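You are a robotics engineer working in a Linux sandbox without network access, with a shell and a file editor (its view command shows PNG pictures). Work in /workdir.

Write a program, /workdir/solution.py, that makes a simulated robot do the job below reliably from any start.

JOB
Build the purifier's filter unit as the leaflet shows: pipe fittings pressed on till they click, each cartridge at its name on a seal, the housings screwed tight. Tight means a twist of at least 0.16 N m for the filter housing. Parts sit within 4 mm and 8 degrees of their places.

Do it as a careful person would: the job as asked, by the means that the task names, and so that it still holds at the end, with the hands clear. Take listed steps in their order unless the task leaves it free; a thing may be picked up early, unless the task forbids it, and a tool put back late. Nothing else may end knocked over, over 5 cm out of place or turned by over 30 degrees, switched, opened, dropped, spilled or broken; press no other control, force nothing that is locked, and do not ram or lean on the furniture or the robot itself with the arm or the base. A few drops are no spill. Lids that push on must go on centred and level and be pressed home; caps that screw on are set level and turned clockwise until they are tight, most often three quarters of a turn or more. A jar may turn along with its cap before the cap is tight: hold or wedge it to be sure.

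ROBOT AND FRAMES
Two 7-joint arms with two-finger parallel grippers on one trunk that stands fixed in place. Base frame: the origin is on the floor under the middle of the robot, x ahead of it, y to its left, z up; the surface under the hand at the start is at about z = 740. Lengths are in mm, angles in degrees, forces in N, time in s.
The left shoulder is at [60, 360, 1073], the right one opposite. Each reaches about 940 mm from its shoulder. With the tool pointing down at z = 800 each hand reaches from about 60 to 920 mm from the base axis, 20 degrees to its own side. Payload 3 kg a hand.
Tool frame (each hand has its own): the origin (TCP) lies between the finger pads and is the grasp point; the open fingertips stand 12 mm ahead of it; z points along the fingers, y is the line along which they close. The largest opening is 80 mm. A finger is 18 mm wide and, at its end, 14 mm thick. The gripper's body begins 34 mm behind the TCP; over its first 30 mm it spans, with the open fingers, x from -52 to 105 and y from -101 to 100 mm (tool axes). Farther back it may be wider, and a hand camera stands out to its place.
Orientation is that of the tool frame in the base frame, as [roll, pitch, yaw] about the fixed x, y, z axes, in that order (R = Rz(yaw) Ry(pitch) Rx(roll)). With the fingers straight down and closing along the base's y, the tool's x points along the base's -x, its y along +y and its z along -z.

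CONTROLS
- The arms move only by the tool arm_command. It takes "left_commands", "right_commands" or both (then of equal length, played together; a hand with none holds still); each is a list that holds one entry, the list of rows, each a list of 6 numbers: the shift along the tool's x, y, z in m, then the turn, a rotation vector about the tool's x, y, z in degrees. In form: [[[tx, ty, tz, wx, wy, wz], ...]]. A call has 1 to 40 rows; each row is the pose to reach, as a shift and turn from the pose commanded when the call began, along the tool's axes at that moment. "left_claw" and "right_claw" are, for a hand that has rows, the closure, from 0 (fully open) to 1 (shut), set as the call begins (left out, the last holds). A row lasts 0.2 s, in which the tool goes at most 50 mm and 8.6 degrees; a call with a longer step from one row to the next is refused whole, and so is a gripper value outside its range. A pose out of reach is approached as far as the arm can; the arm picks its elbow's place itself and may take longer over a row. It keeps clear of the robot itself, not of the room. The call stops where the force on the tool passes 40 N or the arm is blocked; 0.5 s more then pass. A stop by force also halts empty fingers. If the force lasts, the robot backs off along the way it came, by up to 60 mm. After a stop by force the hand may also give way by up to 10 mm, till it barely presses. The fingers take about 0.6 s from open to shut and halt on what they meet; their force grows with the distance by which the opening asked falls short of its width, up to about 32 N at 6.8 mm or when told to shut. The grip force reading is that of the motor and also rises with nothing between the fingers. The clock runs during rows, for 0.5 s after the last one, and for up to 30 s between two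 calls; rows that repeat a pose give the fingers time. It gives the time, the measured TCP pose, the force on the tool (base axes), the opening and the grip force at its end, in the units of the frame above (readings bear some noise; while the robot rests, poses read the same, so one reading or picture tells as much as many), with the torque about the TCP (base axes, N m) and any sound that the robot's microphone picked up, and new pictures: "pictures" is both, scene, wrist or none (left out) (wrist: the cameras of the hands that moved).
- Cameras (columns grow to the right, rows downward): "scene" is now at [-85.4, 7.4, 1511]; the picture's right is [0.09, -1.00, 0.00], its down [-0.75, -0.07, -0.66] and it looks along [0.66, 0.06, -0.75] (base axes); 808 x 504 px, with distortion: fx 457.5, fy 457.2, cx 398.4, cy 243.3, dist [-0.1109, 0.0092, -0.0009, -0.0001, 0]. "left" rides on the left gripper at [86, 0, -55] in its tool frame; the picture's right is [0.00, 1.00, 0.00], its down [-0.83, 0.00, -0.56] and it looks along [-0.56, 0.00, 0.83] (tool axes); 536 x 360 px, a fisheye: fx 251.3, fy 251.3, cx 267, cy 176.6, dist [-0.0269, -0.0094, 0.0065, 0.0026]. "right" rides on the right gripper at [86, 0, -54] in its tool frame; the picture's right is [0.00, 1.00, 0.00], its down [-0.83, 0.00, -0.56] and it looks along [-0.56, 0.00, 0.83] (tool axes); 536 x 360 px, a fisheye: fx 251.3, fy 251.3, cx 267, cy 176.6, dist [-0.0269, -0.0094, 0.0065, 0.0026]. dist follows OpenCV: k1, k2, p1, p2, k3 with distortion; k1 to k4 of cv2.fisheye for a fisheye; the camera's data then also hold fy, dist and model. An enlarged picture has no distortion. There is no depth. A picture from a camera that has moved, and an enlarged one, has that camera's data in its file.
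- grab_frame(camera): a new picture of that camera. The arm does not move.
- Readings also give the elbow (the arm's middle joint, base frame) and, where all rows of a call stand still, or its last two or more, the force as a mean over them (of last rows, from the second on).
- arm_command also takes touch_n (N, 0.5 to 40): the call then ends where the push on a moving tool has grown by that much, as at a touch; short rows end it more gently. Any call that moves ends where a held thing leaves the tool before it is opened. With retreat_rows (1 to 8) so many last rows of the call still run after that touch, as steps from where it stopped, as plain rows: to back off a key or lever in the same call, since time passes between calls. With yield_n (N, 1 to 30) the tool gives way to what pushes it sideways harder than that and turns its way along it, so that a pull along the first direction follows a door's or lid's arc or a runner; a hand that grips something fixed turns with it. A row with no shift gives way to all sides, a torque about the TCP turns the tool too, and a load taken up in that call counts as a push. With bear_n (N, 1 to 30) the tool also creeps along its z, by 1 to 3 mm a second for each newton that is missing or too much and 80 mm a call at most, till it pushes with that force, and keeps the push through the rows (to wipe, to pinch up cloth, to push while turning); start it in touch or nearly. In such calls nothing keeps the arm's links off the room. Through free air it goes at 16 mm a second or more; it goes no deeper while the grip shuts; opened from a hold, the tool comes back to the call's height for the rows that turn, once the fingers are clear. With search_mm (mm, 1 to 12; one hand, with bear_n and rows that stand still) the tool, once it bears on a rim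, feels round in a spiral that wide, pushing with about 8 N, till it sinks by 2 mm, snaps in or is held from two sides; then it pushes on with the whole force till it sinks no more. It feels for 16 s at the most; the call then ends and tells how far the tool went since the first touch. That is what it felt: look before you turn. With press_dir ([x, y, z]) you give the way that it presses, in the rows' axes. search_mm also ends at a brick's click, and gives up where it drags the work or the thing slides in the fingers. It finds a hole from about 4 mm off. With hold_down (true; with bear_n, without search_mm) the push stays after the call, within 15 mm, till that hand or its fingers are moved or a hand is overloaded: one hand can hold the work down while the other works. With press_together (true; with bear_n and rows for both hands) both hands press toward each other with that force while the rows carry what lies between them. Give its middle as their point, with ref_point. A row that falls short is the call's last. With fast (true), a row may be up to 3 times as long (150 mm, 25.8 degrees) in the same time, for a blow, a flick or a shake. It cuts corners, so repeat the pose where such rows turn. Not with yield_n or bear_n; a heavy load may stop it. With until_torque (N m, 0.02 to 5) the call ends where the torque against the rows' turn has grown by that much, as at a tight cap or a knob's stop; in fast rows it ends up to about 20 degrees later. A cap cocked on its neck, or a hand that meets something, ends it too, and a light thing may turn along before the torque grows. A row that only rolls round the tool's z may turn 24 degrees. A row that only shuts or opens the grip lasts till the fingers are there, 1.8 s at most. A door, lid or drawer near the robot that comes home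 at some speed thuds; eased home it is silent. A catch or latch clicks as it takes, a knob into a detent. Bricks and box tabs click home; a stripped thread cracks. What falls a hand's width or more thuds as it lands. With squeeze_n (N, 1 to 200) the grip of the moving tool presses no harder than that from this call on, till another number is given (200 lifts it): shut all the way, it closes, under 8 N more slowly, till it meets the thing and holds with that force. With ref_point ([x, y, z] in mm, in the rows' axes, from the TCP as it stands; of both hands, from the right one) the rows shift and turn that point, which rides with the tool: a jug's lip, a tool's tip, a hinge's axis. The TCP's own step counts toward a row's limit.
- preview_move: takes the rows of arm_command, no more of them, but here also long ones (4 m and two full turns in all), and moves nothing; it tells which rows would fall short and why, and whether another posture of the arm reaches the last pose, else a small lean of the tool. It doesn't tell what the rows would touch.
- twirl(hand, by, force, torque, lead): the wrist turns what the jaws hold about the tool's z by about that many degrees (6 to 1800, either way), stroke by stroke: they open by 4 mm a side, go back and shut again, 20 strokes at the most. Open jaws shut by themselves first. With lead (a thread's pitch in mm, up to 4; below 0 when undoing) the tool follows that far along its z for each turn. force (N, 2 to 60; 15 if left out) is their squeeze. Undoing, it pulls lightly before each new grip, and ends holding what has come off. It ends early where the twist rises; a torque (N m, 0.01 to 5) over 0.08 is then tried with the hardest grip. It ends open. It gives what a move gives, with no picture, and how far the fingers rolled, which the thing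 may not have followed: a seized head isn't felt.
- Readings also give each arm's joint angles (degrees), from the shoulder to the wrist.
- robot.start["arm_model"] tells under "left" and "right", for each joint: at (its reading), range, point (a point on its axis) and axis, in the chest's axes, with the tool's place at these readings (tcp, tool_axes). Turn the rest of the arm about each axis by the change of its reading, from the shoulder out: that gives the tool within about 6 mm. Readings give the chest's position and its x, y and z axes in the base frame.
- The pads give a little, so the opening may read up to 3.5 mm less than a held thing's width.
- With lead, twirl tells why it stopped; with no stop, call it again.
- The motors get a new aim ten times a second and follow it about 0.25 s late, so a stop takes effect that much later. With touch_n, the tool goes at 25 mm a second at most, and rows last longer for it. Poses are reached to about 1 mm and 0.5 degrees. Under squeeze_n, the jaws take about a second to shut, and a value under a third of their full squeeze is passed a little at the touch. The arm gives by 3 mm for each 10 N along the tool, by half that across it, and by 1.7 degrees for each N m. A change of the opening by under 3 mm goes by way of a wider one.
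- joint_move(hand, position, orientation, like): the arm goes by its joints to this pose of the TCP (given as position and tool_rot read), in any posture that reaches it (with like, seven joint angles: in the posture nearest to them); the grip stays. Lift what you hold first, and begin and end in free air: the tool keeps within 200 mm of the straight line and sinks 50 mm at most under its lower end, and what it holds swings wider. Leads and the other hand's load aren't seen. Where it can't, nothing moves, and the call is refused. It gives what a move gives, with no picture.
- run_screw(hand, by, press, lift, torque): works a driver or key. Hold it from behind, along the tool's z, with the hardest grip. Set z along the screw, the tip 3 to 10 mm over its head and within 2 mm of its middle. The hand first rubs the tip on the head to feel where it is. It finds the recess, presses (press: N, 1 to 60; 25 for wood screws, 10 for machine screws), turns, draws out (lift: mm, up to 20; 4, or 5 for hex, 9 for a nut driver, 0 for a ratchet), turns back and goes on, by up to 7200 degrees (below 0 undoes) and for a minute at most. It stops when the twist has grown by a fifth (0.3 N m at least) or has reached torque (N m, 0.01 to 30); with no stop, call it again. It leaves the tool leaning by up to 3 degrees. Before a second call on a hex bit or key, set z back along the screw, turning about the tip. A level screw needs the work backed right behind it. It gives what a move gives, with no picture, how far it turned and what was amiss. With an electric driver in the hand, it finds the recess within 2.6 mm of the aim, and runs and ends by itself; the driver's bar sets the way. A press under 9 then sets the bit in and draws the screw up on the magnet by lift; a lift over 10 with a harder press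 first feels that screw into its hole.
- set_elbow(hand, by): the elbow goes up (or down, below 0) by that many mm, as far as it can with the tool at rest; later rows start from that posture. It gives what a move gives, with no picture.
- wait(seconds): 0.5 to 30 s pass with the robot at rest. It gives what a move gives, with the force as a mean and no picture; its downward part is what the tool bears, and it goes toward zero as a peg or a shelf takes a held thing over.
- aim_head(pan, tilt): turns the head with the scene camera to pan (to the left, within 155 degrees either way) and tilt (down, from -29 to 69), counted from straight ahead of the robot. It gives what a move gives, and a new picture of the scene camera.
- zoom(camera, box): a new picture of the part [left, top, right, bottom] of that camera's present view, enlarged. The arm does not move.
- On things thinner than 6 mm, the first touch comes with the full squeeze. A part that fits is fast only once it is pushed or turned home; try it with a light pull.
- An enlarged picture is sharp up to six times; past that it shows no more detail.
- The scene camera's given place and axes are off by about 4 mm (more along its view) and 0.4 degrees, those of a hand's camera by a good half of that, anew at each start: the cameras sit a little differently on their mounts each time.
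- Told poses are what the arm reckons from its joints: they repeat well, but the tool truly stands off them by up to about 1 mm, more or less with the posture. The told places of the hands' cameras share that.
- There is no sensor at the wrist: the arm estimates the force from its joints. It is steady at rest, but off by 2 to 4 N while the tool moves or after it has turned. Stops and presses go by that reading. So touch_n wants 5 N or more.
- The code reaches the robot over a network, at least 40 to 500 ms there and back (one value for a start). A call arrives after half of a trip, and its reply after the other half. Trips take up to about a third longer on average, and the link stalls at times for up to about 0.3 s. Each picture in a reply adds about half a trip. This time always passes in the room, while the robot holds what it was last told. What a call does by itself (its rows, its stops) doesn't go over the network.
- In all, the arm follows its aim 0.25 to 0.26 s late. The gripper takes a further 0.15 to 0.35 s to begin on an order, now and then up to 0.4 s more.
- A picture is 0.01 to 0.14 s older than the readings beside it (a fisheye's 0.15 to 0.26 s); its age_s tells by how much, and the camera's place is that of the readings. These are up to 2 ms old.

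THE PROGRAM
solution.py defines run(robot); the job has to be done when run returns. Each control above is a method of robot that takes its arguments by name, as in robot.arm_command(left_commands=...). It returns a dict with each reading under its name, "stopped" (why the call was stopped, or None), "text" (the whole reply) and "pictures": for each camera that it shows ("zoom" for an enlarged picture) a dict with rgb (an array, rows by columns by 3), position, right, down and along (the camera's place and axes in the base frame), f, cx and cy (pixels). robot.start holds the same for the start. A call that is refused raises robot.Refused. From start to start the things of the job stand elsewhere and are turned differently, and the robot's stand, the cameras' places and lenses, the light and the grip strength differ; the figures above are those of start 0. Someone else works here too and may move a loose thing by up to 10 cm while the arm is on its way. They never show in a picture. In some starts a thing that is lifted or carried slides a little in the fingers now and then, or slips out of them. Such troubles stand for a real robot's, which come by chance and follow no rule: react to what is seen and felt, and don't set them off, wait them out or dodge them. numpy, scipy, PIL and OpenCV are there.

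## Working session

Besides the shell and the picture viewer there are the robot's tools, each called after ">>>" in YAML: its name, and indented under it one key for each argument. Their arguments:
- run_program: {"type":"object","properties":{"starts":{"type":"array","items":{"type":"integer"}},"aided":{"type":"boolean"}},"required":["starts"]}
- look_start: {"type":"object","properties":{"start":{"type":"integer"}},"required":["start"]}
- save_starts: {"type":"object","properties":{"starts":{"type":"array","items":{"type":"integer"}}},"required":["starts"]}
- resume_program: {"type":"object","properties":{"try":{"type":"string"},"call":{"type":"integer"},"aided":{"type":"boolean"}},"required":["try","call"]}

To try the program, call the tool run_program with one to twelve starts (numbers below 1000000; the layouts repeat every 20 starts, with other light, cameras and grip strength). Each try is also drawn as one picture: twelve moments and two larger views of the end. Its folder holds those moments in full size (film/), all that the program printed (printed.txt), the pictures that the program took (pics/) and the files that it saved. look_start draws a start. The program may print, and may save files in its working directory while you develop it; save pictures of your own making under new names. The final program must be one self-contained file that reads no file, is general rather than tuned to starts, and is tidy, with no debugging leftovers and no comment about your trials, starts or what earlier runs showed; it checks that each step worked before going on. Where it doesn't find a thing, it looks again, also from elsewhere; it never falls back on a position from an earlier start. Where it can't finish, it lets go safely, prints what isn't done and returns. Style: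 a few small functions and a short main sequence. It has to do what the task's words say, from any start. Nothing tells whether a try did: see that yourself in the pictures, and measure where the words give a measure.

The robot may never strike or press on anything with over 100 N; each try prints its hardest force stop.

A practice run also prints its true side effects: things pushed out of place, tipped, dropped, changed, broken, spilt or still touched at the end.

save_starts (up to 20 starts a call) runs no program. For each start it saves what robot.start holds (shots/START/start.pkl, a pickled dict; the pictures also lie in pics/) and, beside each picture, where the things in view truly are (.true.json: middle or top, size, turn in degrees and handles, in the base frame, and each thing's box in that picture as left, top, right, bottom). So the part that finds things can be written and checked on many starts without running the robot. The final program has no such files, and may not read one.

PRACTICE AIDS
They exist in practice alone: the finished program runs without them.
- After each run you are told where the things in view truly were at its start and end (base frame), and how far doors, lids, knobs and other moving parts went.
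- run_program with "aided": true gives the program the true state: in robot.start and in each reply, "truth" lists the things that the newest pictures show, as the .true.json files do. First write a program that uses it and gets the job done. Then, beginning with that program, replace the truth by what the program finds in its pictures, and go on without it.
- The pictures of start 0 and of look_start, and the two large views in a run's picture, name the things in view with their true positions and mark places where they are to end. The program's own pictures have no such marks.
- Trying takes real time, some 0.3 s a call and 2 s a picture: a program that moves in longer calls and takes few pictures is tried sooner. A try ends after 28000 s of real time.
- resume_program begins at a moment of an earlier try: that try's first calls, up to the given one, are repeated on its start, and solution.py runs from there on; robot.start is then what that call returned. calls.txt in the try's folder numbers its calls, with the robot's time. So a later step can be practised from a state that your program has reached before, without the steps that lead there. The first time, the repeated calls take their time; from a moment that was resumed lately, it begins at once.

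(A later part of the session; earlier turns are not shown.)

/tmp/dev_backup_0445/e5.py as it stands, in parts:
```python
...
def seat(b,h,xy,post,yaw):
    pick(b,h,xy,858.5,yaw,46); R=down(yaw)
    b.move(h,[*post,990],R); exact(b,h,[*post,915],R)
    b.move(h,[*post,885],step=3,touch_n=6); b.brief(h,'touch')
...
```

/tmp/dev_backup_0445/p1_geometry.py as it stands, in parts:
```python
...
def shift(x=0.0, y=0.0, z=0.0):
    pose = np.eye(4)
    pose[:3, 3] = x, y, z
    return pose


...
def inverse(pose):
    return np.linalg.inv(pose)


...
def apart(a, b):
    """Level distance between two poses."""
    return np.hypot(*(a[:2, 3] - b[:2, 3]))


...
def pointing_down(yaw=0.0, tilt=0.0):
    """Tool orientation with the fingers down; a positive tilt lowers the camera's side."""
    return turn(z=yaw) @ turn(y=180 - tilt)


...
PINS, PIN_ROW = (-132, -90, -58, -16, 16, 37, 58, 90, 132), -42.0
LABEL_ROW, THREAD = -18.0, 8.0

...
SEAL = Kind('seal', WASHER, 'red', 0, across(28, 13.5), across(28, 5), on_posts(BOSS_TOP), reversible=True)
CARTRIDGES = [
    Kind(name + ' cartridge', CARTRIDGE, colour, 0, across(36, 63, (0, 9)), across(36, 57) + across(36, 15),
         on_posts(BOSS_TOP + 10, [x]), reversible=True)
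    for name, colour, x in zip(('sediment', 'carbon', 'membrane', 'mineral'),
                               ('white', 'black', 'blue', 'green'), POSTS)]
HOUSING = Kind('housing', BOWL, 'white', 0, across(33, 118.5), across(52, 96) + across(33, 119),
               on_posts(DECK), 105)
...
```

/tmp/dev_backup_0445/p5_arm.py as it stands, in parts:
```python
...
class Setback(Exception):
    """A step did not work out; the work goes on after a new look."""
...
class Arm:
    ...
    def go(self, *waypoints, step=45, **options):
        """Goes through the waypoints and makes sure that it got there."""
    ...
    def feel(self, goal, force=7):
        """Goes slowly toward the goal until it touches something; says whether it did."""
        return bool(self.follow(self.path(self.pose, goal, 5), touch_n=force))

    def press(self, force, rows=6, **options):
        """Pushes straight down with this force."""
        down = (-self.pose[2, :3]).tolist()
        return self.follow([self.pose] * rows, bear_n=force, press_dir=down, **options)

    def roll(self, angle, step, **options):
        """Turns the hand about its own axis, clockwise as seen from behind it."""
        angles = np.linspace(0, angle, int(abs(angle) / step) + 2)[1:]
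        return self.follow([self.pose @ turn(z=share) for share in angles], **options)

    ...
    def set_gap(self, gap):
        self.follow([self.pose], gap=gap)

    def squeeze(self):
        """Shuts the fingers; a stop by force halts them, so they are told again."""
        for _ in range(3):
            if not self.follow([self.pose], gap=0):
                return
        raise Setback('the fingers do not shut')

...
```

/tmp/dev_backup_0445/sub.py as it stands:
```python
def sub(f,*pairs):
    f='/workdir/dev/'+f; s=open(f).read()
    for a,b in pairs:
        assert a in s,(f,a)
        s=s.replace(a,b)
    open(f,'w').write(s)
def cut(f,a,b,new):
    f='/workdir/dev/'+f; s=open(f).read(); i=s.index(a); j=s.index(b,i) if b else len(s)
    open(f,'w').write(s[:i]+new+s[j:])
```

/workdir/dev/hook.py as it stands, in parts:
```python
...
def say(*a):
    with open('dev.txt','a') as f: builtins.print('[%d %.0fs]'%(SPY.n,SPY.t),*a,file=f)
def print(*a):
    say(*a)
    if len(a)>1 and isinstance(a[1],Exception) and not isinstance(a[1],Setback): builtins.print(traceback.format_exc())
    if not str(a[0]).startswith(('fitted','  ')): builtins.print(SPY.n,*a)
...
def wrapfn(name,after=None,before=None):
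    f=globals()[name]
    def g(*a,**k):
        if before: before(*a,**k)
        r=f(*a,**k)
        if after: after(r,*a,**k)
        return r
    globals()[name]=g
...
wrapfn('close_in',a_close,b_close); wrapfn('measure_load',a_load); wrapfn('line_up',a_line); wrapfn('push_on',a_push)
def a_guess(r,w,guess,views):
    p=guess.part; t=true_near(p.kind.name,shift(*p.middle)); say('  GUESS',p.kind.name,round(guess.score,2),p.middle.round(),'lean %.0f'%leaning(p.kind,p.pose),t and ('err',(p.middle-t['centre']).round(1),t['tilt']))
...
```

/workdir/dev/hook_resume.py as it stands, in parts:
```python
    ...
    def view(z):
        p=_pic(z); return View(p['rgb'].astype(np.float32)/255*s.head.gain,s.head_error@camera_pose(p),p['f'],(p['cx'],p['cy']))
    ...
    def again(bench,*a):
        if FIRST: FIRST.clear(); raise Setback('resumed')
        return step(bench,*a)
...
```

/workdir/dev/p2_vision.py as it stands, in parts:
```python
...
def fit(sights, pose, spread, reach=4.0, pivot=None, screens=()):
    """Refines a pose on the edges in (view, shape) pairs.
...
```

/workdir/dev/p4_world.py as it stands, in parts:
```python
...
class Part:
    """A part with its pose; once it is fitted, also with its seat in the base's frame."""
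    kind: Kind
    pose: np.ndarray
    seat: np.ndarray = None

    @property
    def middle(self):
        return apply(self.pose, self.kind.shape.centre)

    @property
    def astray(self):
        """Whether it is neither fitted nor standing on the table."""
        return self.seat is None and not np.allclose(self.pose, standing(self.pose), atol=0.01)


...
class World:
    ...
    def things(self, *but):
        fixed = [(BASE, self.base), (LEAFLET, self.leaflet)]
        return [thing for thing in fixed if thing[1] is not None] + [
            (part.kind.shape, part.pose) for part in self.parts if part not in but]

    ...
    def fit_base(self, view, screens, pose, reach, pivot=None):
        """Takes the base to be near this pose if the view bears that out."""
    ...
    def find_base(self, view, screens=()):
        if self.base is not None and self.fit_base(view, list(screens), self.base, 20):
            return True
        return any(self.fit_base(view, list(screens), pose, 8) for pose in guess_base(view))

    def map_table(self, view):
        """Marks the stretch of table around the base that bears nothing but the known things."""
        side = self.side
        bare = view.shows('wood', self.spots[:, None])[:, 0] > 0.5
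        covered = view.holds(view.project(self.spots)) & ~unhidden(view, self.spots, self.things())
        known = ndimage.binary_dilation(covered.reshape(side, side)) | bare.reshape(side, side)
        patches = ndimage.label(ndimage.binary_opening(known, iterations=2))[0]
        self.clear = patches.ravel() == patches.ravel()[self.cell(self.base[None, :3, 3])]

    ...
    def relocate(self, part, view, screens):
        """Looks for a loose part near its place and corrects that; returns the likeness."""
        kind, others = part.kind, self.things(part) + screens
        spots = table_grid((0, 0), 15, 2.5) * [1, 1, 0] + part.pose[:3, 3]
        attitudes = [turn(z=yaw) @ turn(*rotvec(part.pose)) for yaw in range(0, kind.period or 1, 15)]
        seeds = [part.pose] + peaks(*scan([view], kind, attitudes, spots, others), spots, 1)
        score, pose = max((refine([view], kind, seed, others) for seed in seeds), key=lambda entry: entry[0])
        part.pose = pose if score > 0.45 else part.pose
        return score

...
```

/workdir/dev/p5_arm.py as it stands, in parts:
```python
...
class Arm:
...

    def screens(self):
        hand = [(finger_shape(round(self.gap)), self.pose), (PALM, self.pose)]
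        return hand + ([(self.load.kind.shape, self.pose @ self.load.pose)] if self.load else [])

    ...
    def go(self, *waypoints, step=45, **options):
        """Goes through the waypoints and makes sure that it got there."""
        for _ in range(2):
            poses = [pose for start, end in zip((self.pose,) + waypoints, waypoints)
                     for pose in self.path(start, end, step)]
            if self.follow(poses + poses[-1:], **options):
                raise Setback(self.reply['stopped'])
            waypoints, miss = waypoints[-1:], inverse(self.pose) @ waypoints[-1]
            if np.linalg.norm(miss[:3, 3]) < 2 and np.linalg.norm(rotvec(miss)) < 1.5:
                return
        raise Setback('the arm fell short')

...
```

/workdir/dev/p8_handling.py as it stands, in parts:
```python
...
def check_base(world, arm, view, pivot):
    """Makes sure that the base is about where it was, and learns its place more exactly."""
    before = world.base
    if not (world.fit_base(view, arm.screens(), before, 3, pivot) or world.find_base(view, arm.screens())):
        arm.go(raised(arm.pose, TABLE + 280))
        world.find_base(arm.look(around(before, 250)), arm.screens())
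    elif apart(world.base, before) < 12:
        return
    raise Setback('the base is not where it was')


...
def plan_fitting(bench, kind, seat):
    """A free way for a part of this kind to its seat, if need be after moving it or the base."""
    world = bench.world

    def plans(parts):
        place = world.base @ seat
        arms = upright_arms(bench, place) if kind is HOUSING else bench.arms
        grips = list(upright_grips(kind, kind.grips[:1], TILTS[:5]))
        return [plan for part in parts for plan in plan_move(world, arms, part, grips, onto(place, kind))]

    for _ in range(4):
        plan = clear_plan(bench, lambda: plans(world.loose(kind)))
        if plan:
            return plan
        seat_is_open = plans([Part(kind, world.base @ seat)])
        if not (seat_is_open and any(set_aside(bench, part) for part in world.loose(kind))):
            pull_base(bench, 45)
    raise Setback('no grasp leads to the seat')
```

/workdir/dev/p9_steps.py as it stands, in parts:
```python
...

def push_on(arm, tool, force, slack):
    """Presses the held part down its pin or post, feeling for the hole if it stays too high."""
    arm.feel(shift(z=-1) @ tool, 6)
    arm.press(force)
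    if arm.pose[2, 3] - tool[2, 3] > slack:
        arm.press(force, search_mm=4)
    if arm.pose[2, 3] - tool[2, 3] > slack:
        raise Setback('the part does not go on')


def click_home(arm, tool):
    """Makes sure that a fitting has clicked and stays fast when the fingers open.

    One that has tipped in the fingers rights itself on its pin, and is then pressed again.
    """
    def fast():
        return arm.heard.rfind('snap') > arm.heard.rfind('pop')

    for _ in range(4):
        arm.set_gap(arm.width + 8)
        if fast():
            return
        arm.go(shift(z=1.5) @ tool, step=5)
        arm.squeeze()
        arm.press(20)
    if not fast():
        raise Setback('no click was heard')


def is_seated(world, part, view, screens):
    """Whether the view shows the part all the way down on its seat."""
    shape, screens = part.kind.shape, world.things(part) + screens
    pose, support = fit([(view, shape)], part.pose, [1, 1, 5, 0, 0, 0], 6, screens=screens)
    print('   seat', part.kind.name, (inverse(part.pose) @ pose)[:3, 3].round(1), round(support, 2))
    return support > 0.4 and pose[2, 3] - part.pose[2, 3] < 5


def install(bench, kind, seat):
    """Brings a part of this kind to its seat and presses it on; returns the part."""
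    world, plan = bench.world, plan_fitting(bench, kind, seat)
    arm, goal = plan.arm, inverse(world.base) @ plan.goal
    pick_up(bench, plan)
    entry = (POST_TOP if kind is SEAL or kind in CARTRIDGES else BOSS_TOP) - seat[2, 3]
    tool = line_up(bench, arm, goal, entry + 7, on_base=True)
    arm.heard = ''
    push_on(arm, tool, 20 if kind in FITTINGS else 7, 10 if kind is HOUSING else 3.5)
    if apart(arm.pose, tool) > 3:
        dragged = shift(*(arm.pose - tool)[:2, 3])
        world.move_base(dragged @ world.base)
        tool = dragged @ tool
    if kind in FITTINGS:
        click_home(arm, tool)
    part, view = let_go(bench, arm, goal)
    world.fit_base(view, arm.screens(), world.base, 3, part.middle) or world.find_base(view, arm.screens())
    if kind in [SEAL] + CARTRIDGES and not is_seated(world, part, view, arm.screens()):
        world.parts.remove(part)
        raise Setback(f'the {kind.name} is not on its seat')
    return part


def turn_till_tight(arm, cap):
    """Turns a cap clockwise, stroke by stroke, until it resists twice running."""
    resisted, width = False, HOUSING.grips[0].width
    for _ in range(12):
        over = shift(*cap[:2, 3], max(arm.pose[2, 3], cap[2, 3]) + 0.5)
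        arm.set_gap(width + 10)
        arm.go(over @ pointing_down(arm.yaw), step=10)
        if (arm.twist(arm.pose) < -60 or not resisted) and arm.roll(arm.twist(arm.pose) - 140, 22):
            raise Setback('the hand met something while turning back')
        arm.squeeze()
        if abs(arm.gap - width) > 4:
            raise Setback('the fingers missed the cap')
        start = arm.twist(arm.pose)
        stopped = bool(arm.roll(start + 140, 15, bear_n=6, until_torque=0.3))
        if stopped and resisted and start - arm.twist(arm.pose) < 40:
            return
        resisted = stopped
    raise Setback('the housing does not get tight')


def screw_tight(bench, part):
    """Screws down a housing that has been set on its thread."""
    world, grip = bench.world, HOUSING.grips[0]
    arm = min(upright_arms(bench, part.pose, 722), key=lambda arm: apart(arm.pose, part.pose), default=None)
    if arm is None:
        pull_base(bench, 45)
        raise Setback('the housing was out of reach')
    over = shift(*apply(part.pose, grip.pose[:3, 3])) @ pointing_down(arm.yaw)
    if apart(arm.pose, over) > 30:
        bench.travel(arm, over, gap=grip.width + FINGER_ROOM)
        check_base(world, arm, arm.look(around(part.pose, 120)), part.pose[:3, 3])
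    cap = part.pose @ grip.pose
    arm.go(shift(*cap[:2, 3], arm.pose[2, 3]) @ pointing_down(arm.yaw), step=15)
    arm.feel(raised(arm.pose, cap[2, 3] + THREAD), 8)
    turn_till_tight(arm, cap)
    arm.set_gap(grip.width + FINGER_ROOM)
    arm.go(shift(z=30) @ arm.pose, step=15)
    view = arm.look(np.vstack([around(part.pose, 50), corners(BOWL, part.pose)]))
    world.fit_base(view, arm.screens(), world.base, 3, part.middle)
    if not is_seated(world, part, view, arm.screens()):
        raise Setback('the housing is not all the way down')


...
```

```bash
cd /workdir/dev; cp -r /workdir/dev /tmp/dev_backup_0700 2>/dev/null; cat > /tmp/e1.py <<'EOF'
exec(open('/workdir/dev/sub.py').read())
sub('p1_geometry.py',("LABEL_ROW, THREAD = -18.0, 8.0","LABEL_ROW, THREAD_HEIGHT, THREAD_ANGLE = -18.0, 8.0, 890.0"))
sub('p4_world.py',
('''    """A part with its pose; once it is fitted, also with its seat in the base's frame."""
    kind: Kind
    pose: np.ndarray
    seat: np.ndarray = None
''','''    """A part with its pose; once fitted, also its seat in the base's frame and how far it is screwed on."""
    kind: Kind
    pose: np.ndarray
    seat: np.ndarray = None
    turned: float = 0.0
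'''),
('''        part.pose = pose if score > 0.45 else part.pose
''','''        blur = 6 if np.linalg.norm(view.eye - part.middle) > 550 else 0
        if score > 0.45 and apart(pose, part.pose) >= blur:
            part.pose = pose
'''))
sub('p5_arm.py',
("        for _ in range(2):\n            poses = [pose for start","        for _ in range(4):\n            poses = [pose for start"),
('''    @property
    def grip(self):''','''    @property
    def torque(self):
        return self.reply[self.side + '_moment'][2]

    @property
    def grip(self):'''),
('''    def screens(self):''','''    def clicked(self):
        return self.heard.rfind('snap') > self.heard.rfind('pop')

    def screens(self):'''))
cut('p9_steps.py','def push_on','def install','''def push_on(arm, tool, force, slack):
    """Presses the held part down its pin or post, feeling for the hole if it stays too high."""
    def is_down():
        return arm.clicked() or arm.pose[2, 3] - tool[2, 3] < slack

    arm.heard = ''
    arm.feel(shift(z=-1) @ tool, 6)
    arm.press(force)
    if not is_down():
        arm.press(force, search_mm=4)
    if not is_down():
        raise Setback('the part does not go on')


def click_home(arm, tool):
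    """Makes sure that a fitting has clicked and stays fast when the fingers open.

    One that has tipped in the fingers rights itself on its pin, and is then pressed again.
    """
    for _ in range(4):
        arm.set_gap(arm.width + 8)
        if arm.clicked():
            return
        arm.go(shift(z=1.5) @ tool, step=5)
        arm.squeeze()
        arm.press(20)
    if not arm.clicked():
        raise Setback('no click was heard')


def is_seated(world, arm, part, view):
    """Whether the hand's view shows the part all the way down on its seat."""
    screens = world.things(part) + arm.screens()
    pose, support = fit([(view, part.kind.shape)], part.pose, [1, 1, 5, 0, 0, 0], 6, screens=screens)
    return support > 0.4 and pose[2, 3] - part.pose[2, 3] < 4


''')
sub('p9_steps.py',
("    arm.heard = ''\n    push_on(","    push_on("),
('''    world.fit_base(view, arm.screens(), world.base, 3, part.middle) or world.find_base(view, arm.screens())
    if kind in [SEAL] + CARTRIDGES and not is_seated(world, part, view, arm.screens()):''',
'''    world.track_base(view, arm.screens(), part.middle)
    if kind in [SEAL] + CARTRIDGES and not is_seated(world, arm, part, view):'''),
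("cap[2, 3] + THREAD), 8)\n    turn_till_tight(arm, cap)","cap[2, 3] + THREAD_HEIGHT * max(0, 1 - part.turned / THREAD_ANGLE)), 8)\n    turn_till_tight(arm, part)"),
("    if not is_seated(world, part, view, arm.screens()):","    if not is_seated(world, arm, part, view):"))
cut('p9_steps.py','def turn_till_tight','def screw_tight','''def stroke(arm, cap, angle):
    """Grips the cap and turns it clockwise; returns by how much, and the twist that it then bore."""
    width = HOUSING.grips[0].width
    arm.go(shift(*cap[:2, 3], max(arm.pose[2, 3], cap[2, 3]) + 0.5) @ pointing_down(arm.yaw), step=10)
    twist = arm.twist(arm.pose)
    if twist - angle < -140 and arm.roll(twist - min(140, angle - 60), 22):
        raise Setback('the hand met something while turning back')
    arm.squeeze()
    if abs(arm.gap - width) > 4:
        raise Setback('the fingers missed the cap')
    twist = arm.twist(arm.pose)
    arm.roll(angle, 15 if angle > 100 else 7, bear_n=6)
    turned, torque = twist - arm.twist(arm.pose), arm.torque
    arm.set_gap(width + 10)
    return turned, torque - arm.torque


def turn_till_tight(arm, part):
    """Turns a housing to the end of its thread, and on in short strokes till it is felt to be tight."""
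    for _ in range(12):
        angle = np.clip(THREAD_ANGLE + 20 - part.turned, 20, 280)
        turned, torque = stroke(arm, part.pose @ HOUSING.grips[0].pose, angle)
        part.turned += turned
        if part.turned > THREAD_ANGLE and torque > 0.22:
            return
    raise Setback('the housing does not get tight')


''')
sub('p4_world.py',
('''    def map_table(self''','''    def track_base(self, view, screens, pivot):
        """Learns the base's place from a close view, most exactly at the pivot; says whether it showed."""
        return self.fit_base(view, screens, self.base, 3, pivot) or self.find_base(view, screens)

    def map_table(self'''))
sub('p8_handling.py',
("    if not (world.fit_base(view, arm.screens(), before, 3, pivot) or world.find_base(view, arm.screens())):","    if not world.track_base(view, arm.screens(), pivot):"))
sub('hook.py',
("def a_guess(","""def a_stroke(r,arm,cap,angle): say('  stroke %.0f turned %.0f torque %.2f'%(angle,*r),arm.reply[arm.side+'_gripper_force'])
wrapfn('stroke',a_stroke)
def a_seat(r,world,arm,part,view):
    pose,support=fit([(view,part.kind.shape)],part.pose,[1,1,5,0,0,0],6,screens=world.things(part)+arm.screens()); say('   seat',part.kind.name,(inverse(part.pose)@pose)[:3,3].round(1),round(support,2))
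wrapfn('is_seated',a_seat)
def a_guess("""))
EOF
python3 /tmp/e1.py; grep -h "seat " ../runs/018*/dev.txt | sed 's/.*seat //' | python3 -c "
import sys,re,numpy as np,collections
D=collections.defaultdict(list)
for l in sys.stdin:
    m=re.match(r'(.*) \[(.*)\] (.*)',l)
    if m: D[m[1].split()[0]].append([*map(float,m[2].split()),float(m[3])])
for k,v in D.items(): v=np.array(v); print(k,len(v),'z',v[:,2].min(),v[:,2].max(),'sup',v[:,3].min())
"; sed -n '/^def screw_tight/,/^def persist/p' p9_steps.py; grep -n THREAD p*.py
```

```text
seal 48 z -0.1 1.2 sup 0.99
sediment 12 z 0.5 2.0 sup 0.87
carbon 12 z -0.5 1.0 sup 0.8
membrane 12 z -1.2 1.5 sup 0.81
mineral 12 z 0.1 1.5 sup 0.84
housing 49 z -1.6 5.5 sup 0.63
def screw_tight(bench, part):
    """Screws down a housing that has been set on its thread."""
    world, grip = bench.world, HOUSING.grips[0]
    arm = min(upright_arms(bench, part.pose, 722), key=lambda arm: apart(arm.pose, part.pose), default=None)
    if arm is None:
        pull_base(bench, 45)
        raise Setback('the housing was out of reach')
    over = shift(*apply(part.pose, grip.pose[:3, 3])) @ pointing_down(arm.yaw)
    if apart(arm.pose, over) > 30:
        bench.travel(arm, over, gap=grip.width + FINGER_ROOM)
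        check_base(world, arm, arm.look(around(part.pose, 120)), part.pose[:3, 3])
    cap = part.pose @ grip.pose
    arm.go(shift(*cap[:2, 3], arm.pose[2, 3]) @ pointing_down(arm.yaw), step=15)
    arm.feel(raised(arm.pose, cap[2, 3] + THREAD_HEIGHT * max(0, 1 - part.turned / THREAD_ANGLE)), 8)
    turn_till_tight(arm, part)
    arm.set_gap(grip.width + FINGER_ROOM)
    arm.go(shift(z=30) @ arm.pose, step=15)
    view = arm.look(np.vstack([around(part.pose, 50), corners(BOWL, part.pose)]))
    world.fit_base(view, arm.screens(), world.base, 3, part.middle)
    if not is_seated(world, arm, part, view):
        raise Setback('the housing is not all the way down')


def persist(bench, step, *arguments):
p1_geometry.py:194:LABEL_ROW, THREAD_HEIGHT, THREAD_ANGLE = -18.0, 8.0, 890.0
p9_steps.py:84:        angle = np.clip(THREAD_ANGLE + 20 - part.turned, 20, 280)
p9_steps.py:87:        if part.turned > THREAD_ANGLE and torque > 0.22:
p9_steps.py:105:    arm.feel(raised(arm.pose, cap[2, 3] + THREAD_HEIGHT * max(0, 1 - part.turned / THREAD_ANGLE)), 8)
```

```bash
cd /workdir/dev; grep -n "seat housing" ../runs/018*/dev.txt | awk '$0 ~ / 5\.5/' ; cat p1_geometry.py
```

```text
../runs/018_start218/dev.txt:178:[618 1122s]    seat housing [-0.2 -0.1  5.5] 0.79
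"""Builds the purifier's filter unit in the leaflet's order.

Lengths are in mm, angles in degrees, and poses are 4 x 4 matrices. Parts are found by matching
their outlines in pictures; grasps are chosen against a model of the hand and all known things.
"""
import re
from dataclasses import dataclass, replace
from functools import cache, cached_property
from itertools import product

import cv2
import numpy as np
from scipy import ndimage
from scipy.spatial import ConvexHull, cKDTree
from scipy.spatial.transform import Rotation

TABLE = 740.0


# ---------------------------------------------------------------- poses

def shift(x=0.0, y=0.0, z=0.0):
    pose = np.eye(4)
    pose[:3, 3] = x, y, z
    return pose


def turn(x=0.0, y=0.0, z=0.0):
    """The pose that turns by this rotation vector."""
    pose = np.eye(4)
    pose[:3, :3] = Rotation.from_rotvec([x, y, z], degrees=True).as_matrix()
    return pose


def raised(pose, height):
    """The pose moved straight up or down to this height."""
    return shift(z=height - pose[2, 3]) @ pose


def inverse(pose):
    return np.linalg.inv(pose)


def apply(pose, points):
    return np.asarray(points, float) @ pose[:3, :3].T + pose[:3, 3]


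def rotvec(pose):
    return Rotation.from_matrix(pose[:3, :3]).as_rotvec(degrees=True)


def bearing(vector):
    return np.degrees(np.arctan2(vector[1], vector[0]))


def wrap(angle):
    return (angle + 180) % 360 - 180


def apart(a, b):
    """Level distance between two poses."""
    return np.hypot(*(a[:2, 3] - b[:2, 3]))


def standing(pose):
    """The pose set upright on the table."""
    return shift(pose[0, 3], pose[1, 3], TABLE) @ turn(z=bearing(pose[:, 0]))


def pointing_down(yaw=0.0, tilt=0.0):
    """Tool orientation with the fingers down; a positive tilt lowers the camera's side."""
    return turn(z=yaw) @ turn(y=180 - tilt)


# ---------------------------------------------------------------- shapes

def ring(radius, z=0.0, x=0.0, y=0.0, count=24):
    angle = np.arange(count) * 2 * np.pi / count
    return np.c_[x + radius * np.cos(angle), y + radius * np.sin(angle), np.full(count, z)]


def lathe(*profile, x=0.0, y=0.0):
    """A convex solid of revolution from (height, radius) pairs."""
    return np.vstack([ring(radius, z, x, y) for z, radius in profile])


def block(xs, ys, zs):
    return np.stack(np.meshgrid(xs, ys, zs, indexing='ij'), -1).reshape(-1, 3).astype(float)


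def rectangle(x0, x1, y0, y1, z):
    return np.array([[x0, y0, z], [x1, y0, z], [x1, y1, z], [x0, y1, z]], float)


class Shape:
    """A union of convex solids, with flat marks whose edges show from their upper side."""

    def __init__(self, solids, marks=()):
        self.solids, self.marks = list(solids), list(marks)
        self.faces = [np.unique(ConvexHull(s).equations.round(4), axis=0) for s in self.solids]
        self.corners = np.vstack(self.solids)
        self.low, self.high = self.corners.min(0), self.corners.max(0)
        self.centre, self.top = (self.low + self.high) / 2, self.high[2]
        self.radius = np.linalg.norm(self.corners - self.centre, axis=1).max()

    def depth(self, points):
        """How far each point lies inside the shape; below zero outside."""
        return np.max([-(points @ faces[:, :3].T + faces[:, 3]).max(1) for faces in self.faces], 0)

    def grid(self, spacing):
        counts = np.ceil((self.high - self.low) / spacing).astype(int) + 1
        return block(*map(np.linspace, self.low, self.high, counts))

    @cached_property
    def core(self):
        """A few points well inside, where the picture must show the thing's colour."""
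        points = self.grid(self.radius / 12)
        depth = self.depth(points)
        points = points[depth > min(3, depth.max() - 0.01)]
        return np.random.default_rng(0).permutation(points)[:60]

    @cached_property
    def skin(self):
        """Points on and just under the surface, for telling how near other things come."""
        spacing = np.clip(self.radius / 8, 4, 12)
        points = self.grid(spacing)
        depth = self.depth(points)
        return np.vstack([points[(depth > -1) & (depth < spacing)], self.corners[::3]])

    def hides(self, eye, points):
        """Which points lie behind a solid as seen from the eye (all in the shape's frame)."""
        rays, hidden = points - eye, np.zeros(len(points), bool)
        miss = np.linalg.norm(np.cross(rays, self.centre - eye), axis=1)
        near = miss < self.radius * np.linalg.norm(rays, axis=1)
        for faces in self.faces if near.any() else ():
            height = faces[:, :3] @ eye + faces[:, 3] + 0.3
            slope = rays[near] @ faces[:, :3].T
            meet = -height / np.where(abs(slope) < 1e-9, 1e-9, slope)
            enter = np.where(slope < 0, meet, 0).max(1)
            hidden[near] |= enter < np.where(slope >= 0, meet, 1).min(1)
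        return hidden


def corners(shape, pose):
    return apply(pose, shape.corners)


def lowest(shape, pose):
    return corners(shape, pose)[:, 2].min()


def resting(shape, attitude):
    """The shape in this attitude, with its middle over the origin and its lowest point at zero."""
    middle = apply(attitude, shape.centre)
    return shift(-middle[0], -middle[1], -lowest(shape, attitude)) @ attitude


def socket(x=0.0):
    return lathe((0, 8.5), (14, 8.5), (16.5, 6), x=x)


def link_shape():
    bend = [apply(shift(8, 0, 20) @ turn(y=-a), ring(6, x=8)) for a in (0, 30, 60, 90)]
    path = [ring(6, 14, x=16)] + bend
    path += [section * [-1, 1, 1] for section in path[::-1]]
    return Shape([socket(-16), socket(16)] + [np.vstack(pair) for pair in zip(path, path[1:])])


def elbow_shape():
    along_x = shift(z=27) @ turn(y=90)
    return Shape([socket(), lathe((14, 6.5), (29.8, 6.5), (32.6, 3.7)),
                  apply(along_x, lathe((0, 5.8), (13.8, 5.8))),
                  apply(along_x, lathe((13, 5), (15.8, 5)))])


@cache
def finger_shape(gap):
    """Both fingers at this opening, in the tool frame."""
    half = gap / 2
    tip = block((-10, 10), (half, half + 14), (-8, 12))
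    shank = np.vstack([block((-10, 10), (half + 4, half + 15), (-6,)),
                       block((-12, 12), (half + 12, half + 28), (-34,))])
    return Shape([tip, shank, tip * [1, -1, 1], shank * [1, -1, 1]])


PALM = Shape([np.vstack([block((-23, 23), (-100, 100), (-35,)), block((-30, 30), (-104, 104), (-50, -150))])])
HAND = Shape(PALM.solids + [block((-53, -20), (-45, 45), (-87, -46)),
                            block((20, 107), (-18, 18), (-102, -47)),
                            lathe((-260, 78), (-175, 78), (-112, 47))])
PAD_CORNER = np.array([10.0, 8.0, -7.6])
DECK, BOSS_TOP, POST_TOP, PIN_TOP = 28.0, 40.0, 68.0, 39.0
POSTS, POST_ROW = (-111, -37, 37, 111), 24.0
PINS, PIN_ROW = (-132, -90, -58, -16, 16, 37, 58, 90, 132), -42.0
LABEL_ROW, THREAD_HEIGHT, THREAD_ANGLE = -18.0, 8.0, 890.0

BASE = Shape(
    [np.vstack([block((-155, 155), (-60, 60), (0, DECK - 2)),
                block((-153, 153), (-58, 58), (DECK,))])]
    + [lathe((DECK, 22), (BOSS_TOP - 1, 22), (BOSS_TOP, 21), x=x, y=POST_ROW) for x in POSTS]
    + [lathe((BOSS_TOP, 6), (POST_TOP - 1, 6), (POST_TOP, 5), x=x, y=POST_ROW) for x in POSTS]
    + [lathe((DECK, 4.2), (PIN_TOP - 1, 4.2), (PIN_TOP, 3.2), x=x, y=PIN_ROW) for x in PINS],
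    [rectangle(x - 31, x + 31, LABEL_ROW - 9, LABEL_ROW + 9, DECK + 0.6) for x in POSTS]
    + [ring(9.5, DECK + 0.6, x, PIN_ROW) for x in PINS]
    + [ring(22, BOSS_TOP - 1, x, POST_ROW) for x in POSTS])

LEAFLET = Shape([apply(turn(y=28), block((0, 14), (-210, 210), (0, 297)))],
                [apply(turn(y=-62), rectangle(12.5, 79, -190, -11, 0))])
CARTRIDGE = Shape([lathe((0, 17), (1, 18), (71, 18), (72, 17))])
ELBOW = elbow_shape()
RESTRICTOR = Shape([socket(), lathe((14, 7), (47.7, 7), (50, 5)), lathe((49, 5.3), (51.6, 5.3))])
WASHER = Shape([lathe((0, 13), (1, 14), (9, 14), (10, 13))])
BOWL = Shape([lathe((0, 26), (101, 26), (104, 23)), lathe((104, 16.5), (120, 16.5))], [ring(16.3, 120)])


@dataclass(eq=False)
class Grip:
    """A pose in a part's frame and the part's width there; the tool stays so far short of it."""
    pose: np.ndarray
    width: float
    short: float = 0.0


@dataclass(eq=False)
class Kind:
    """A kind of part. Its period is the turn after which it looks the same, 0 for round ones.

    The first grip is the firm one; the others serve to fetch a part from a cramped place, and
    the holds to stand it up after a fall. The fingertips have to stay above the ledge.
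    """
    name: str
    shape: Shape
    colour: str
    period: int
    grips: list
    holds: list
    seats: list
    ledge: float = 0.0
    reversible: bool = False


def across(width, height, shortfalls=(0,), place=np.eye(4)):
    return [Grip(shift(z=height) @ place, width, short) for short in shortfalls]


def on_pins(*places, yaw=0):
    return [shift(x, PIN_ROW, DECK) @ turn(z=yaw) for x in places]


def on_posts(height, places=POSTS):
    return [shift(x, POST_ROW, height) for x in places]


ELBOW_GRIPS = across(13, 27, (0, 7.2)) + across(22.3, 27, (0, 7.2), shift(4.6) @ turn(z=90))
FITTINGS = [
    Kind('link pipe', link_shape(), 'white', 180, across(12, 28, (0, 7.2)),
         across(12, 28) + across(49, 15, place=turn(z=90)), on_pins(-74, 0, 74), 16.5),
    Kind('orange elbow', ELBOW, 'orange', 360, ELBOW_GRIPS, ELBOW_GRIPS[::2], on_pins(-132, yaw=-90), 16.5),
    Kind('blue elbow', ELBOW, 'blue', 360, ELBOW_GRIPS, ELBOW_GRIPS[::2], on_pins(132, yaw=-90), 16.5),
    Kind('restrictor', RESTRICTOR, 'red', 0, across(14, 42, (0, 9)), across(14, 41), on_pins(37)),
]
SEAL = Kind('seal', WASHER, 'red', 0, across(28, 13.5), across(28, 5), on_posts(BOSS_TOP), reversible=True)
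CARTRIDGES = [
    Kind(name + ' cartridge', CARTRIDGE, colour, 0, across(36, 63, (0, 9)), across(36, 57) + across(36, 15),
         on_posts(BOSS_TOP + 10, [x]), reversible=True)
    for name, colour, x in zip(('sediment', 'carbon', 'membrane', 'mineral'),
                               ('white', 'black', 'blue', 'green'), POSTS)]
HOUSING = Kind('housing', BOWL, 'white', 0, across(33, 118.5), across(52, 96) + across(33, 119),
               on_posts(DECK), 105)
KINDS = FITTINGS + [SEAL] + CARTRIDGES + [HOUSING]
BOSS = Kind('base', Shape([lathe((DECK, 22), (BOSS_TOP, 22))]), 'white', 360, across(44, 41.5), [], [], DECK)
```

```bash
cd /workdir/dev; cat p2_vision.py p3_finding.py
```

```text
# ---------------------------------------------------------------- pictures

WOOD = np.array([0.60, 0.445, 0.30], np.float32)


class View:
    """An undistorted picture with its camera's pose."""

    def __init__(self, rgb, pose, focal, centre):
        self.rgb, self.pose, self.focal, self.centre = rgb, pose, focal, np.array(centre, float)
        self.eye = pose[:3, 3]

    def placed(self, pose):
        return View(self.rgb, pose, self.focal, self.centre)

    def shrunk(self, factor):
        rgb = cv2.resize(self.rgb, None, fx=factor, fy=factor, interpolation=cv2.INTER_AREA)
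        return View(rgb, self.pose, self.focal * factor, (self.centre + 0.5) * factor - 0.5)

    def project(self, points):
        local = (points - self.eye) @ self.pose[:3, :3]
        return self.centre + self.focal * local[..., :2] / np.maximum(local[..., 2:], 1.0)

    def scale(self, point):
        """Pixels to the mm at this point."""
        return self.focal / max((point - self.eye) @ self.pose[:3, 2], 20.0)

    def holds(self, pixels, margin=2):
        return np.all((pixels >= margin) & (pixels < np.array(self.rgb.shape[1::-1]) - margin), -1)

    def shows(self, colour, points):
        """How much the picture has this colour at each point of a 2-D array of points."""
        return sample(self.colours[colour], self.project(points))

    @cached_property
    def colours(self):
        """For each colour of the kit, how much each pixel looks like it, from 0 to 1."""
        def above(values, limit, width):
            return np.clip((values - limit) / width + 0.5, 0, 1)

        red, green, blue = cv2.split(np.log(cv2.GaussianBlur(self.rgb, (0, 0), 0.8) + 0.02))
        warm, cool, light = red - green, blue - green, (red + green + blue) / 3
        plain = above(0.44, warm - cool, 0.16) * above(warm, -0.25, 0.1) * above(0.25, cool, 0.1)
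        return {
            'red': above(warm, 0.6, 0.2) * above(cool + 0.6 * warm, -0.05, 0.2),
            'orange': above(warm, 0.52, 0.15) * above(-0.05, cool + 0.6 * warm, 0.2),
            'blue': above(cool, 0.25, 0.15) * above(-0.15, warm, 0.15),
            'green': above(-0.25, warm, 0.15) * above(-0.15, cool, 0.15),
            'black': above(-1.65, light, 0.3) * above(0.3, abs(warm), 0.15) * above(0.4, abs(cool), 0.15),
            'white': plain * above(light, -1.45, 0.3),
            'wood': above(0.14, abs(warm - 0.29), 0.08) * above(0.18, abs(cool + 0.38), 0.08),
        }

    @cached_property
    def tones(self):
        """Brightness and two tints, weighted so that shadows count for little."""
        weights = np.float32([[0.35, 1.5, -0.5], [0.35, 0, 1.0], [0.35, -1.5, -0.5]])
        return np.log(self.rgb + 0.1) @ weights

    @cached_property
    def edges(self):
        """Doubled-angle direction of the colour edges, of length 1 where they are strong."""
        tones = cv2.GaussianBlur(self.tones, (0, 0), 0.9)
        dx, dy = (cv2.Sobel(tones, -1, *order, scale=1 / 8) for order in ((1, 0), (0, 1)))
        xx, yy, xy = (cv2.GaussianBlur((a * b).sum(2), (0, 0), 0.7)
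                      for a, b in ((dx, dx), (dy, dy), (dx, dy)))
        return np.dstack([xx - yy, 2 * xy]) / (xx + yy + 0.035 ** 2)[..., None]


def camera_pose(picture):
    pose = shift(*picture['position'])
    axes = np.c_[picture['right'], picture['down'], picture['along']]
    pose[:3, :3] = Rotation.from_matrix(axes).as_matrix()
    return pose


class Camera:
    """Takes enlarged pictures; its first one sets the colour balance by the wooden table top."""

    def __init__(self, robot, name):
        self.robot, self.name, self.lens = robot, name, robot.start['pictures'][name]
        self.gain = None

    def take(self, box):
        size = self.lens['rgb'].shape[1::-1]
        box = [int(edge) for edge in np.clip(box, 0, size * 2)]
        picture = self.robot.zoom(camera=self.name, box=box)['pictures']['zoom']
        rgb = picture['rgb'].astype(np.float32) / 255
        if self.gain is None:
            hue, saturation, value = cv2.split(cv2.cvtColor(cv2.blur(rgb, (5, 5)), cv2.COLOR_RGB2HSV))
            wood = (abs(hue - 31) < 13) & (abs(saturation - 0.5) < 0.19) & (value > 0.15)
            self.gain = WOOD / np.median(rgb[wood], 0) if wood.any() else np.float32(1)
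        return View(rgb * self.gain, camera_pose(picture), picture['f'], (picture['cx'], picture['cy']))


def sample(image, pixels):
    """Values of an image at a 2-D array of pixel positions; zero outside."""
    if not pixels.size:
        return np.zeros(pixels.shape[:2] + image.shape[2:], np.float32)
    pieces = np.array_split(pixels.astype(np.float32), len(pixels) // 30000 + 1)
    return np.concatenate([cv2.remap(image, piece, None, cv2.INTER_LINEAR) for piece in pieces])


def unhidden(view, points, screens):
    """Which points are in the picture and not behind any of the (shape, pose) screens."""
    keep = view.holds(view.project(points))
    for shape, pose in screens:
        back = inverse(pose)
        keep[keep] = ~shape.hides(apply(back, view.eye), apply(back, points[keep]))
    return keep


# ---------------------------------------------------------------- fitting outlines

def along_loop(points, pixels, step):
    """Evenly spaced points on a closed curve, with the curve's normals in the picture."""
    sides = np.roll(pixels, -1, 0) - pixels
    lengths = np.hypot(*sides.T) + 1e-9
    ends = np.cumsum(lengths)
    at = np.arange(step / 2, min(ends[-1], 3000 * step), step)
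    side = np.searchsorted(ends, at)
    share = 1 - (ends[side] - at) / lengths[side]
    spots = points[side] + share[:, None] * (np.roll(points, -1, 0) - points)[side]
    return spots, (sides / lengths[:, None])[side] @ [[0, -1], [1, 0]]


def outline(view, shape, pose, step=1.5, screens=()):
    """Points on the shape's visible edges (in the view's frame) and their picture normals."""
    step = max(step * view.scale(apply(pose, shape.centre)), 1.5)
    hulls, loops = [], []
    for solid in shape.solids:
        points = apply(pose, solid)
        pixels = view.project(points)
        order = cv2.convexHull(pixels.astype(np.float32), returnPoints=False).ravel()
        hulls.append(pixels[order])
        loops.append(along_loop(points[order], pixels[order], step))
    rim = sum(len(spots) for spots, _ in loops)
    for mark in (apply(pose, mark) for mark in shape.marks):
        if np.cross(mark[1] - mark[0], mark[2] - mark[1]) @ (view.eye - mark[0]) > 0:
            loops.append(along_loop(mark, view.project(mark), step))
    points, normals = (np.vstack(column) for column in zip(*loops))
    keep = unhidden(view, points, screens)
    keep[rim:] &= unhidden(view, points[rim:], [(shape, pose)])
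    just_outside = view.project(points[:rim]) + 0.05 * step * normals[:rim]
    for hull in hulls:
        outward = (np.roll(hull, -1, 0) - hull) @ [[0, -1], [1, 0]]
        keep[:rim] &= (just_outside @ outward.T - (hull * outward).sum(1)).max(1) > 0
    return points[keep], normals[keep]


def find_edges(view, pixels, normals, reach):
    """Distance to the best edge along each normal, and that edge's strength."""
    blur = max(0.7, reach / 12)
    offsets = np.arange(-reach - 3 * blur, reach + 3 * blur + 0.01, blur / 2)
    lines = pixels[:, None] + offsets[:, None] * normals[:, None]
    beside = (normals @ [[0, -1], [1, 0]])[:, None] * blur
    colours = sum(sample(view.tones, lines + k * beside) for k in (-1.5, 0, 1.5)) / 3
    colours = cv2.GaussianBlur(colours, (13, 1), 2)
    slope = np.linalg.norm(np.gradient(colours, axis=1), axis=2) * 5
    slope *= view.holds(lines, 3 * blur)
    peaks = (slope >= np.roll(slope, 1, 1)) & (slope > np.roll(slope, -1, 1))
    merit = np.sqrt(slope) * peaks * (abs(offsets) <= reach) * np.exp(-(offsets / reach) ** 2)
    best, rows = np.clip(merit.argmax(1), 1, len(offsets) - 2), np.arange(len(pixels))
    before, peak, after = (slope[rows, best + k] for k in (-1, 0, 1))
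    fine = np.clip(0.5 * (before - after) / np.minimum(before + after - 2 * peak, -1e-9), -1, 1)
    return offsets[best] + fine * blur / 2, peak * (merit.max(1) > 0)


def fit(sights, pose, spread, reach=4.0, pivot=None, screens=()):
    """Refines a pose on the edges in (view, shape) pairs.

    The spread says how far the pose may be off: along the frame's axes, then about them through
    the pivot. Returns the pose and the share of the visible outline that lies on edges.
    """
    spread = np.maximum(np.r_[spread[:3], np.radians(spread[3:])], 1e-5)
    pivot = pose[:3, 3] if pivot is None else pivot
    start, change, support = pose, np.zeros(6), 0.0
    for stage in (1, 0.6, 0.35, 0.2, 0.12):
        rows, gaps, strengths, slack = [], [], [], []
        for view, shape in sights:
            points, normals = outline(view, shape, pose, shape.radius ** 0.5 / 5, screens)
            if len(points) < 12:
                return start, 0.0
            scale, pixels = view.scale(points.mean(0)), view.project(points)
            width = max(reach * stage * scale, 2.5, 0.8 * scale)
            gap, strength = find_edges(view, pixels, normals, width)
            pull = np.stack([((view.project(points + 0.1 * axis) - pixels) * normals).sum(1) * 10
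                             for axis in np.eye(3)], 1)
            rows.append(np.c_[pull, np.cross(points - pivot, pull)] / scale)
            gaps.append(gap / scale)
            strengths.append(strength)
            slack.append(np.full(len(gap), width / scale / 3))
        rows, gaps, strengths, slack = map(np.concatenate, (rows, gaps, strengths, slack))
        trust, step = np.clip(strengths / 0.12, 0, 1) ** 2, np.zeros(6)
        for _ in range(5):
            weight = trust / (1 + ((gaps - rows @ step) / slack) ** 2) ** 2 / (2 * slack) ** 2
            step = np.linalg.solve((rows.T * weight) @ rows + np.diag(spread ** -2),
                                   rows.T @ (weight * gaps) - change / spread ** 2)
        change += step
        pose = shift(*(pivot + change[:3])) @ turn(*np.degrees(change[3:])) @ shift(*-pivot) @ start
        support = np.mean((abs(gaps - rows @ step) < 1.6 * slack) & (strengths > 0.05))
    return pose, support


def mount_error(view, gap):
    """How far a hand's camera stands from its told place, judged by the open fingers' pads.

    The view is in the tool frame. Each pad's dark side is matched in the plane where it lies.
    """
    fine, corners = 0.1, []
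    z, y = np.meshgrid(np.arange(-22, 24, fine), np.arange(-20, 20, fine), indexing='ij')
    pad = np.zeros((280, 180), np.float32)
    cv2.fillPoly(pad, [np.array([(0, 250), (120, 250), (120, 100), (108, 100), (0, 5)])], 1)
    template = cv2.GaussianBlur(pad, (0, 0), 8) - pad
    template[:30] = template[:, :50] = 0
    for side in (-1, 1):
        plane = np.dstack([np.full_like(z, PAD_CORNER[0]), side * (y + gap / 2 + PAD_CORNER[1]), z])
        light = np.log(sample(view.rgb, view.project(plane)).mean(2) + 0.03)
        light = np.minimum(light, np.percentile(light[130:330, 60:260], 10) + 0.8)
        row, column = cv2.minMaxLoc(cv2.matchTemplate(light, template, cv2.TM_CCORR))[3][::-1]
        corners.append(plane[row + 100, column + 120])
    size = (gap + 2 * PAD_CORNER[1]) / (corners[1][1] - corners[0][1])
    return PAD_CORNER * [1, 0, 1] - view.eye - size * (np.mean(corners, 0) - view.eye)


# ---------------------------------------------------------------- finding things

ON_TABLE = [6, 6, 0, 0, 0, 8]


def table_grid(middle, half, spacing):
    steps = np.arange(-half, half + 0.1, spacing)
    return block(middle[0] + steps, middle[1] + steps, [TABLE])


def coarse(view, point, scale=0.8):
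    """The view shrunk to no more than so many pixels a mm."""
    return view.shrunk(min(1.0, scale / view.scale(point)))


def doubled(normals):
    """Directions with their angles doubled, so that opposite ones agree."""
    return np.c_[normals[:, 0] ** 2 - normals[:, 1] ** 2, 2 * normals.prod(1)]


def likeness(view, shape, colour, pose, offsets=np.zeros((1, 3)), screens=()):
    """How well the picture shows the shape at the pose moved by each offset, from 0 to 1."""
    points, normals = outline(view, shape, pose, shape.radius / 12, screens)
    core = apply(pose, shape.core)
    core = core[unhidden(view, core, screens)]
    if len(points) < 8 or len(core) < 8:
        return np.zeros(len(offsets))
    edges = (sample(view.edges, view.project(points + offsets[:, None])) * doubled(normals)).sum(2).mean(1)
    return edges * np.minimum(view.shows(colour, core + offsets[:, None]).mean(1) / 0.7, 1)


def in_sight(view, shape, pose, screens):
    return unhidden(view, apply(pose, shape.core), screens).mean()


def guess_base(view):
    """The poses at which the picture best shows the base's coloured labels and rings."""
    marks = [(colour, block(x + np.linspace(-28, 28, 7), LABEL_ROW + np.array([-7, 0, 7]), [DECK]))
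             for colour, x in (('blue', POSTS[2]), ('green', POSTS[3]))]
    marks += [(colour, ring(6, DECK, x, PIN_ROW, 8))
              for colour, x in (('orange', -132), ('red', 37), ('blue', 132))]
    spots, tries = table_grid((650, 0), 550, 4), []
    for colour, label in marks[:2]:
        seeds = spots[view.shows(colour, spots[:, None] + [0, 0, DECK])[:, 0] > 0.4]
        for yaw in range(0, 360, 3) if len(seeds) else ():
            frame = turn(z=yaw) @ shift(*-label.mean(0)[:2])
            score = sum(np.minimum(view.shows(c, apply(frame, p) + seeds[:, None]).mean(1), 0.6)
                        for c, p in marks)
            tries.append((score.max(), shift(*seeds[score.argmax()]) @ frame))
    return [pose for _, pose in sorted(tries, key=lambda entry: -entry[0])[:6]]


def best_shift(view, shape, colour, pose, half, screens=()):
    """The pose moved over the table by up to so far, to where the picture best shows the shape."""
    offsets = table_grid((0, 0), half, 2) * [1, 1, 0]
    score = likeness(coarse(view, pose[:3, 3]), shape, colour, pose, offsets, screens)
    return shift(*offsets[score.argmax()]) @ pose


def find_leaflet(view, base):
    """The leaflet that stands behind the base."""
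    view, offsets = coarse(view, base[:3, 3], 0.4), table_grid((0, 0), 130, 4) * [1, 1, 0]
    tries = []
    for yaw in range(-30, 31, 2):
        pose = shift(*base[:3, 3]) @ turn(z=yaw) @ shift(170)
        score = likeness(view, LEAFLET, 'white', pose, offsets)
        tries.append((score.max(), shift(*offsets[score.argmax()]) @ pose))
    pose = max(tries, key=lambda entry: entry[0])[1]
    return fit([(view, LEAFLET)], pose, ON_TABLE, 8)[0]


def scan(views, kind, attitudes, spots, screens=(), detail=0.8):
    """For each spot, the likeness and the pose of the attitude that suits the pictures best."""
    scores, poses = np.zeros(len(spots)), np.zeros((len(spots), 4, 4))
    if not len(spots):
        return scores, poses
    views = [coarse(view, spots.mean(0), detail) for view in views]
    tiles = np.unique((spots - spots.min(0)) // [60, 60, 200], axis=0, return_inverse=True)[1].ravel()
    for tile, attitude in product(set(tiles), attitudes):
        inside = np.flatnonzero(tiles == tile)
        middle = spots[inside].mean(0)
        score = np.mean([likeness(view, kind.shape, kind.colour, shift(*middle) @ attitude,
                                  spots[inside] - middle, screens) for view in views], 0)
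        better = inside[score > scores[inside]]
        scores[inside], poses[better] = np.maximum(score, scores[inside]), attitude
    poses[:, :3, 3] += spots
    return scores, poses


def peaks(scores, poses, spots, count, spacing=16):
    """The poses with the best scores, one for each neighbourhood."""
    found, scores = [], scores.copy()
    while len(found) < count and scores.max(initial=0) > 0.2:
        found.append(poses[scores.argmax()])
        scores[np.linalg.norm(spots - spots[scores.argmax()], axis=1) < spacing] = 0
    return found


def refine(views, kind, pose, screens, spread=None, reach=3.0):
    """Fits a part near this pose, keeping its height and lean unless a spread is given.

    Returns its likeness and its pose.
    """
    shape, spread = kind.shape, spread or [4, 4, 0, 0, 0, 12 if kind.period or pose[2, 2] < 0.9 else 0]
    pose = fit([(view, shape) for view in views], pose, spread, reach, apply(pose, shape.centre), screens)[0]
    scores = [likeness(coarse(view, pose[:3, 3]), shape, kind.colour, pose, screens=screens)[0]
              * min(1.0, in_sight(view, shape, pose, screens) / 0.5) for view in views]
    return np.mean(scores), pose


def find_standing(view, kind, spots, screens, count):
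    """The best (likeness, pose) pairs for parts of a kind standing at any of the table's spots."""
    shape, small = kind.shape, coarse(view, spots.mean(0))
    probes = [apply(turn(z=yaw), shape.core[:20]) for yaw in range(0, kind.period or 1, 45)]
    spots = spots[np.any([small.shows(kind.colour, spots[:, None] + p).mean(1) > 0.4 for p in probes], 0)]
    foot = ring(np.hypot(*shape.corners[:, :2].T).max() + 8, count=12)
    spots = spots[small.shows('wood', spots[:, None] + foot).mean(1) > 0.15]
    spots = spots[unhidden(small, spots + [0, 0, shape.top], screens)]
    attitudes = [turn(z=yaw) for yaw in range(0, kind.period or 1, 15)]
    return [refine([view], kind, pose, screens)
            for pose in peaks(*scan([view], kind, attitudes, spots), spots, count)]


def coloured(views, kind, spots):
    """Those of the spots that have enough of the kind's colour around them in the pictures."""
    probes = np.random.default_rng(0).normal(0, kind.shape.radius / 5, (24, 3))
    shares = [view.shows(kind.colour, spots[:, None] + probes).mean(1) for view in views]
    return spots[np.median(shares, 0) > 0.2]


def novelty(view, shape, pose, things):
    """The share of the shape's outline that the outlines of these things do not account for."""
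    def strokes(thing):
        points, normals = outline(view, *thing)
        return np.c_[view.project(points) / view.scale(pose[:3, 3]), 2 * doubled(normals)]

    gaps = cKDTree(np.vstack([strokes(thing) for thing in things])).query(strokes((shape, pose)))[0]
    return np.mean(gaps > 2.2) if len(gaps) else 0.0


def guess_fallen(view, kind, spots, screens):
    """The best (likeness, pose) pairs for a part that rests in any way on one of the spots."""
    shape, up = kind.shape, np.array([0, 0, kind.shape.high[1]])
    spots = coloured([view], kind, spots[view.holds(view.project(spots))] + up)
    spots = spots[unhidden(view, spots + up, screens)] - up
    attitudes = [resting(shape, turn(z=yaw) @ turn(x=lean))
                 for lean in (0, 93, 180) + (-93,) * (kind.period == 360)
                 for yaw in range(0, 360 if lean % 180 else kind.period or 1, 12)]
    fits = [refine([view], kind, pose, screens, [5, 5, 5, 8, 8, 10], 2 + shape.radius / 15)
            for pose in peaks(*scan([view], kind, attitudes, spots, detail=22 / shape.radius), spots, 12)]
    return [(score * novelty(view, shape, pose, screens), pose) for score, pose in fits]


def find_fallen(views, kind, spots, guess, screens):
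    """The likeness and pose of a part in any attitude, with its middle near one of the spots."""
    shape, spots = kind.shape, coloured(views, kind, spots)
    attitudes = [turn(z=yaw) @ turn(x=lean) @ turn(z=spin - yaw) @ shift(*-shape.centre)
                 for lean in range(0, 181, 18)
                 for yaw in np.linspace(0, 360, 1 + round(19 * np.sin(np.radians(lean))), endpoint=False)
                 for spin in range(0, kind.period or 1, 30)]
    seeds = peaks(*scan(views, kind, attitudes, spots, screens, 16 / shape.radius), spots, 8, 3)
    best = (0.0, guess)
    for pose in seeds + [guess] + [seed @ shift(z=shape.top) @ turn(x=180) for seed in seeds[:3]]:
        for reach, rise in ((shape.radius / 5, 6), (shape.radius / 8, 6), (3, 0), (3, 0)):
            pose = shift(z=max(0, TABLE - lowest(shape, pose))) @ pose
            score, pose = refine(views, kind, pose, screens, [6, 6, rise, 15, 15, 15], reach)
        score *= np.mean([novelty(view, shape, pose, screens) for view in views])
        best = max(best, (score, pose), key=lambda entry: entry[0])
    return best
```

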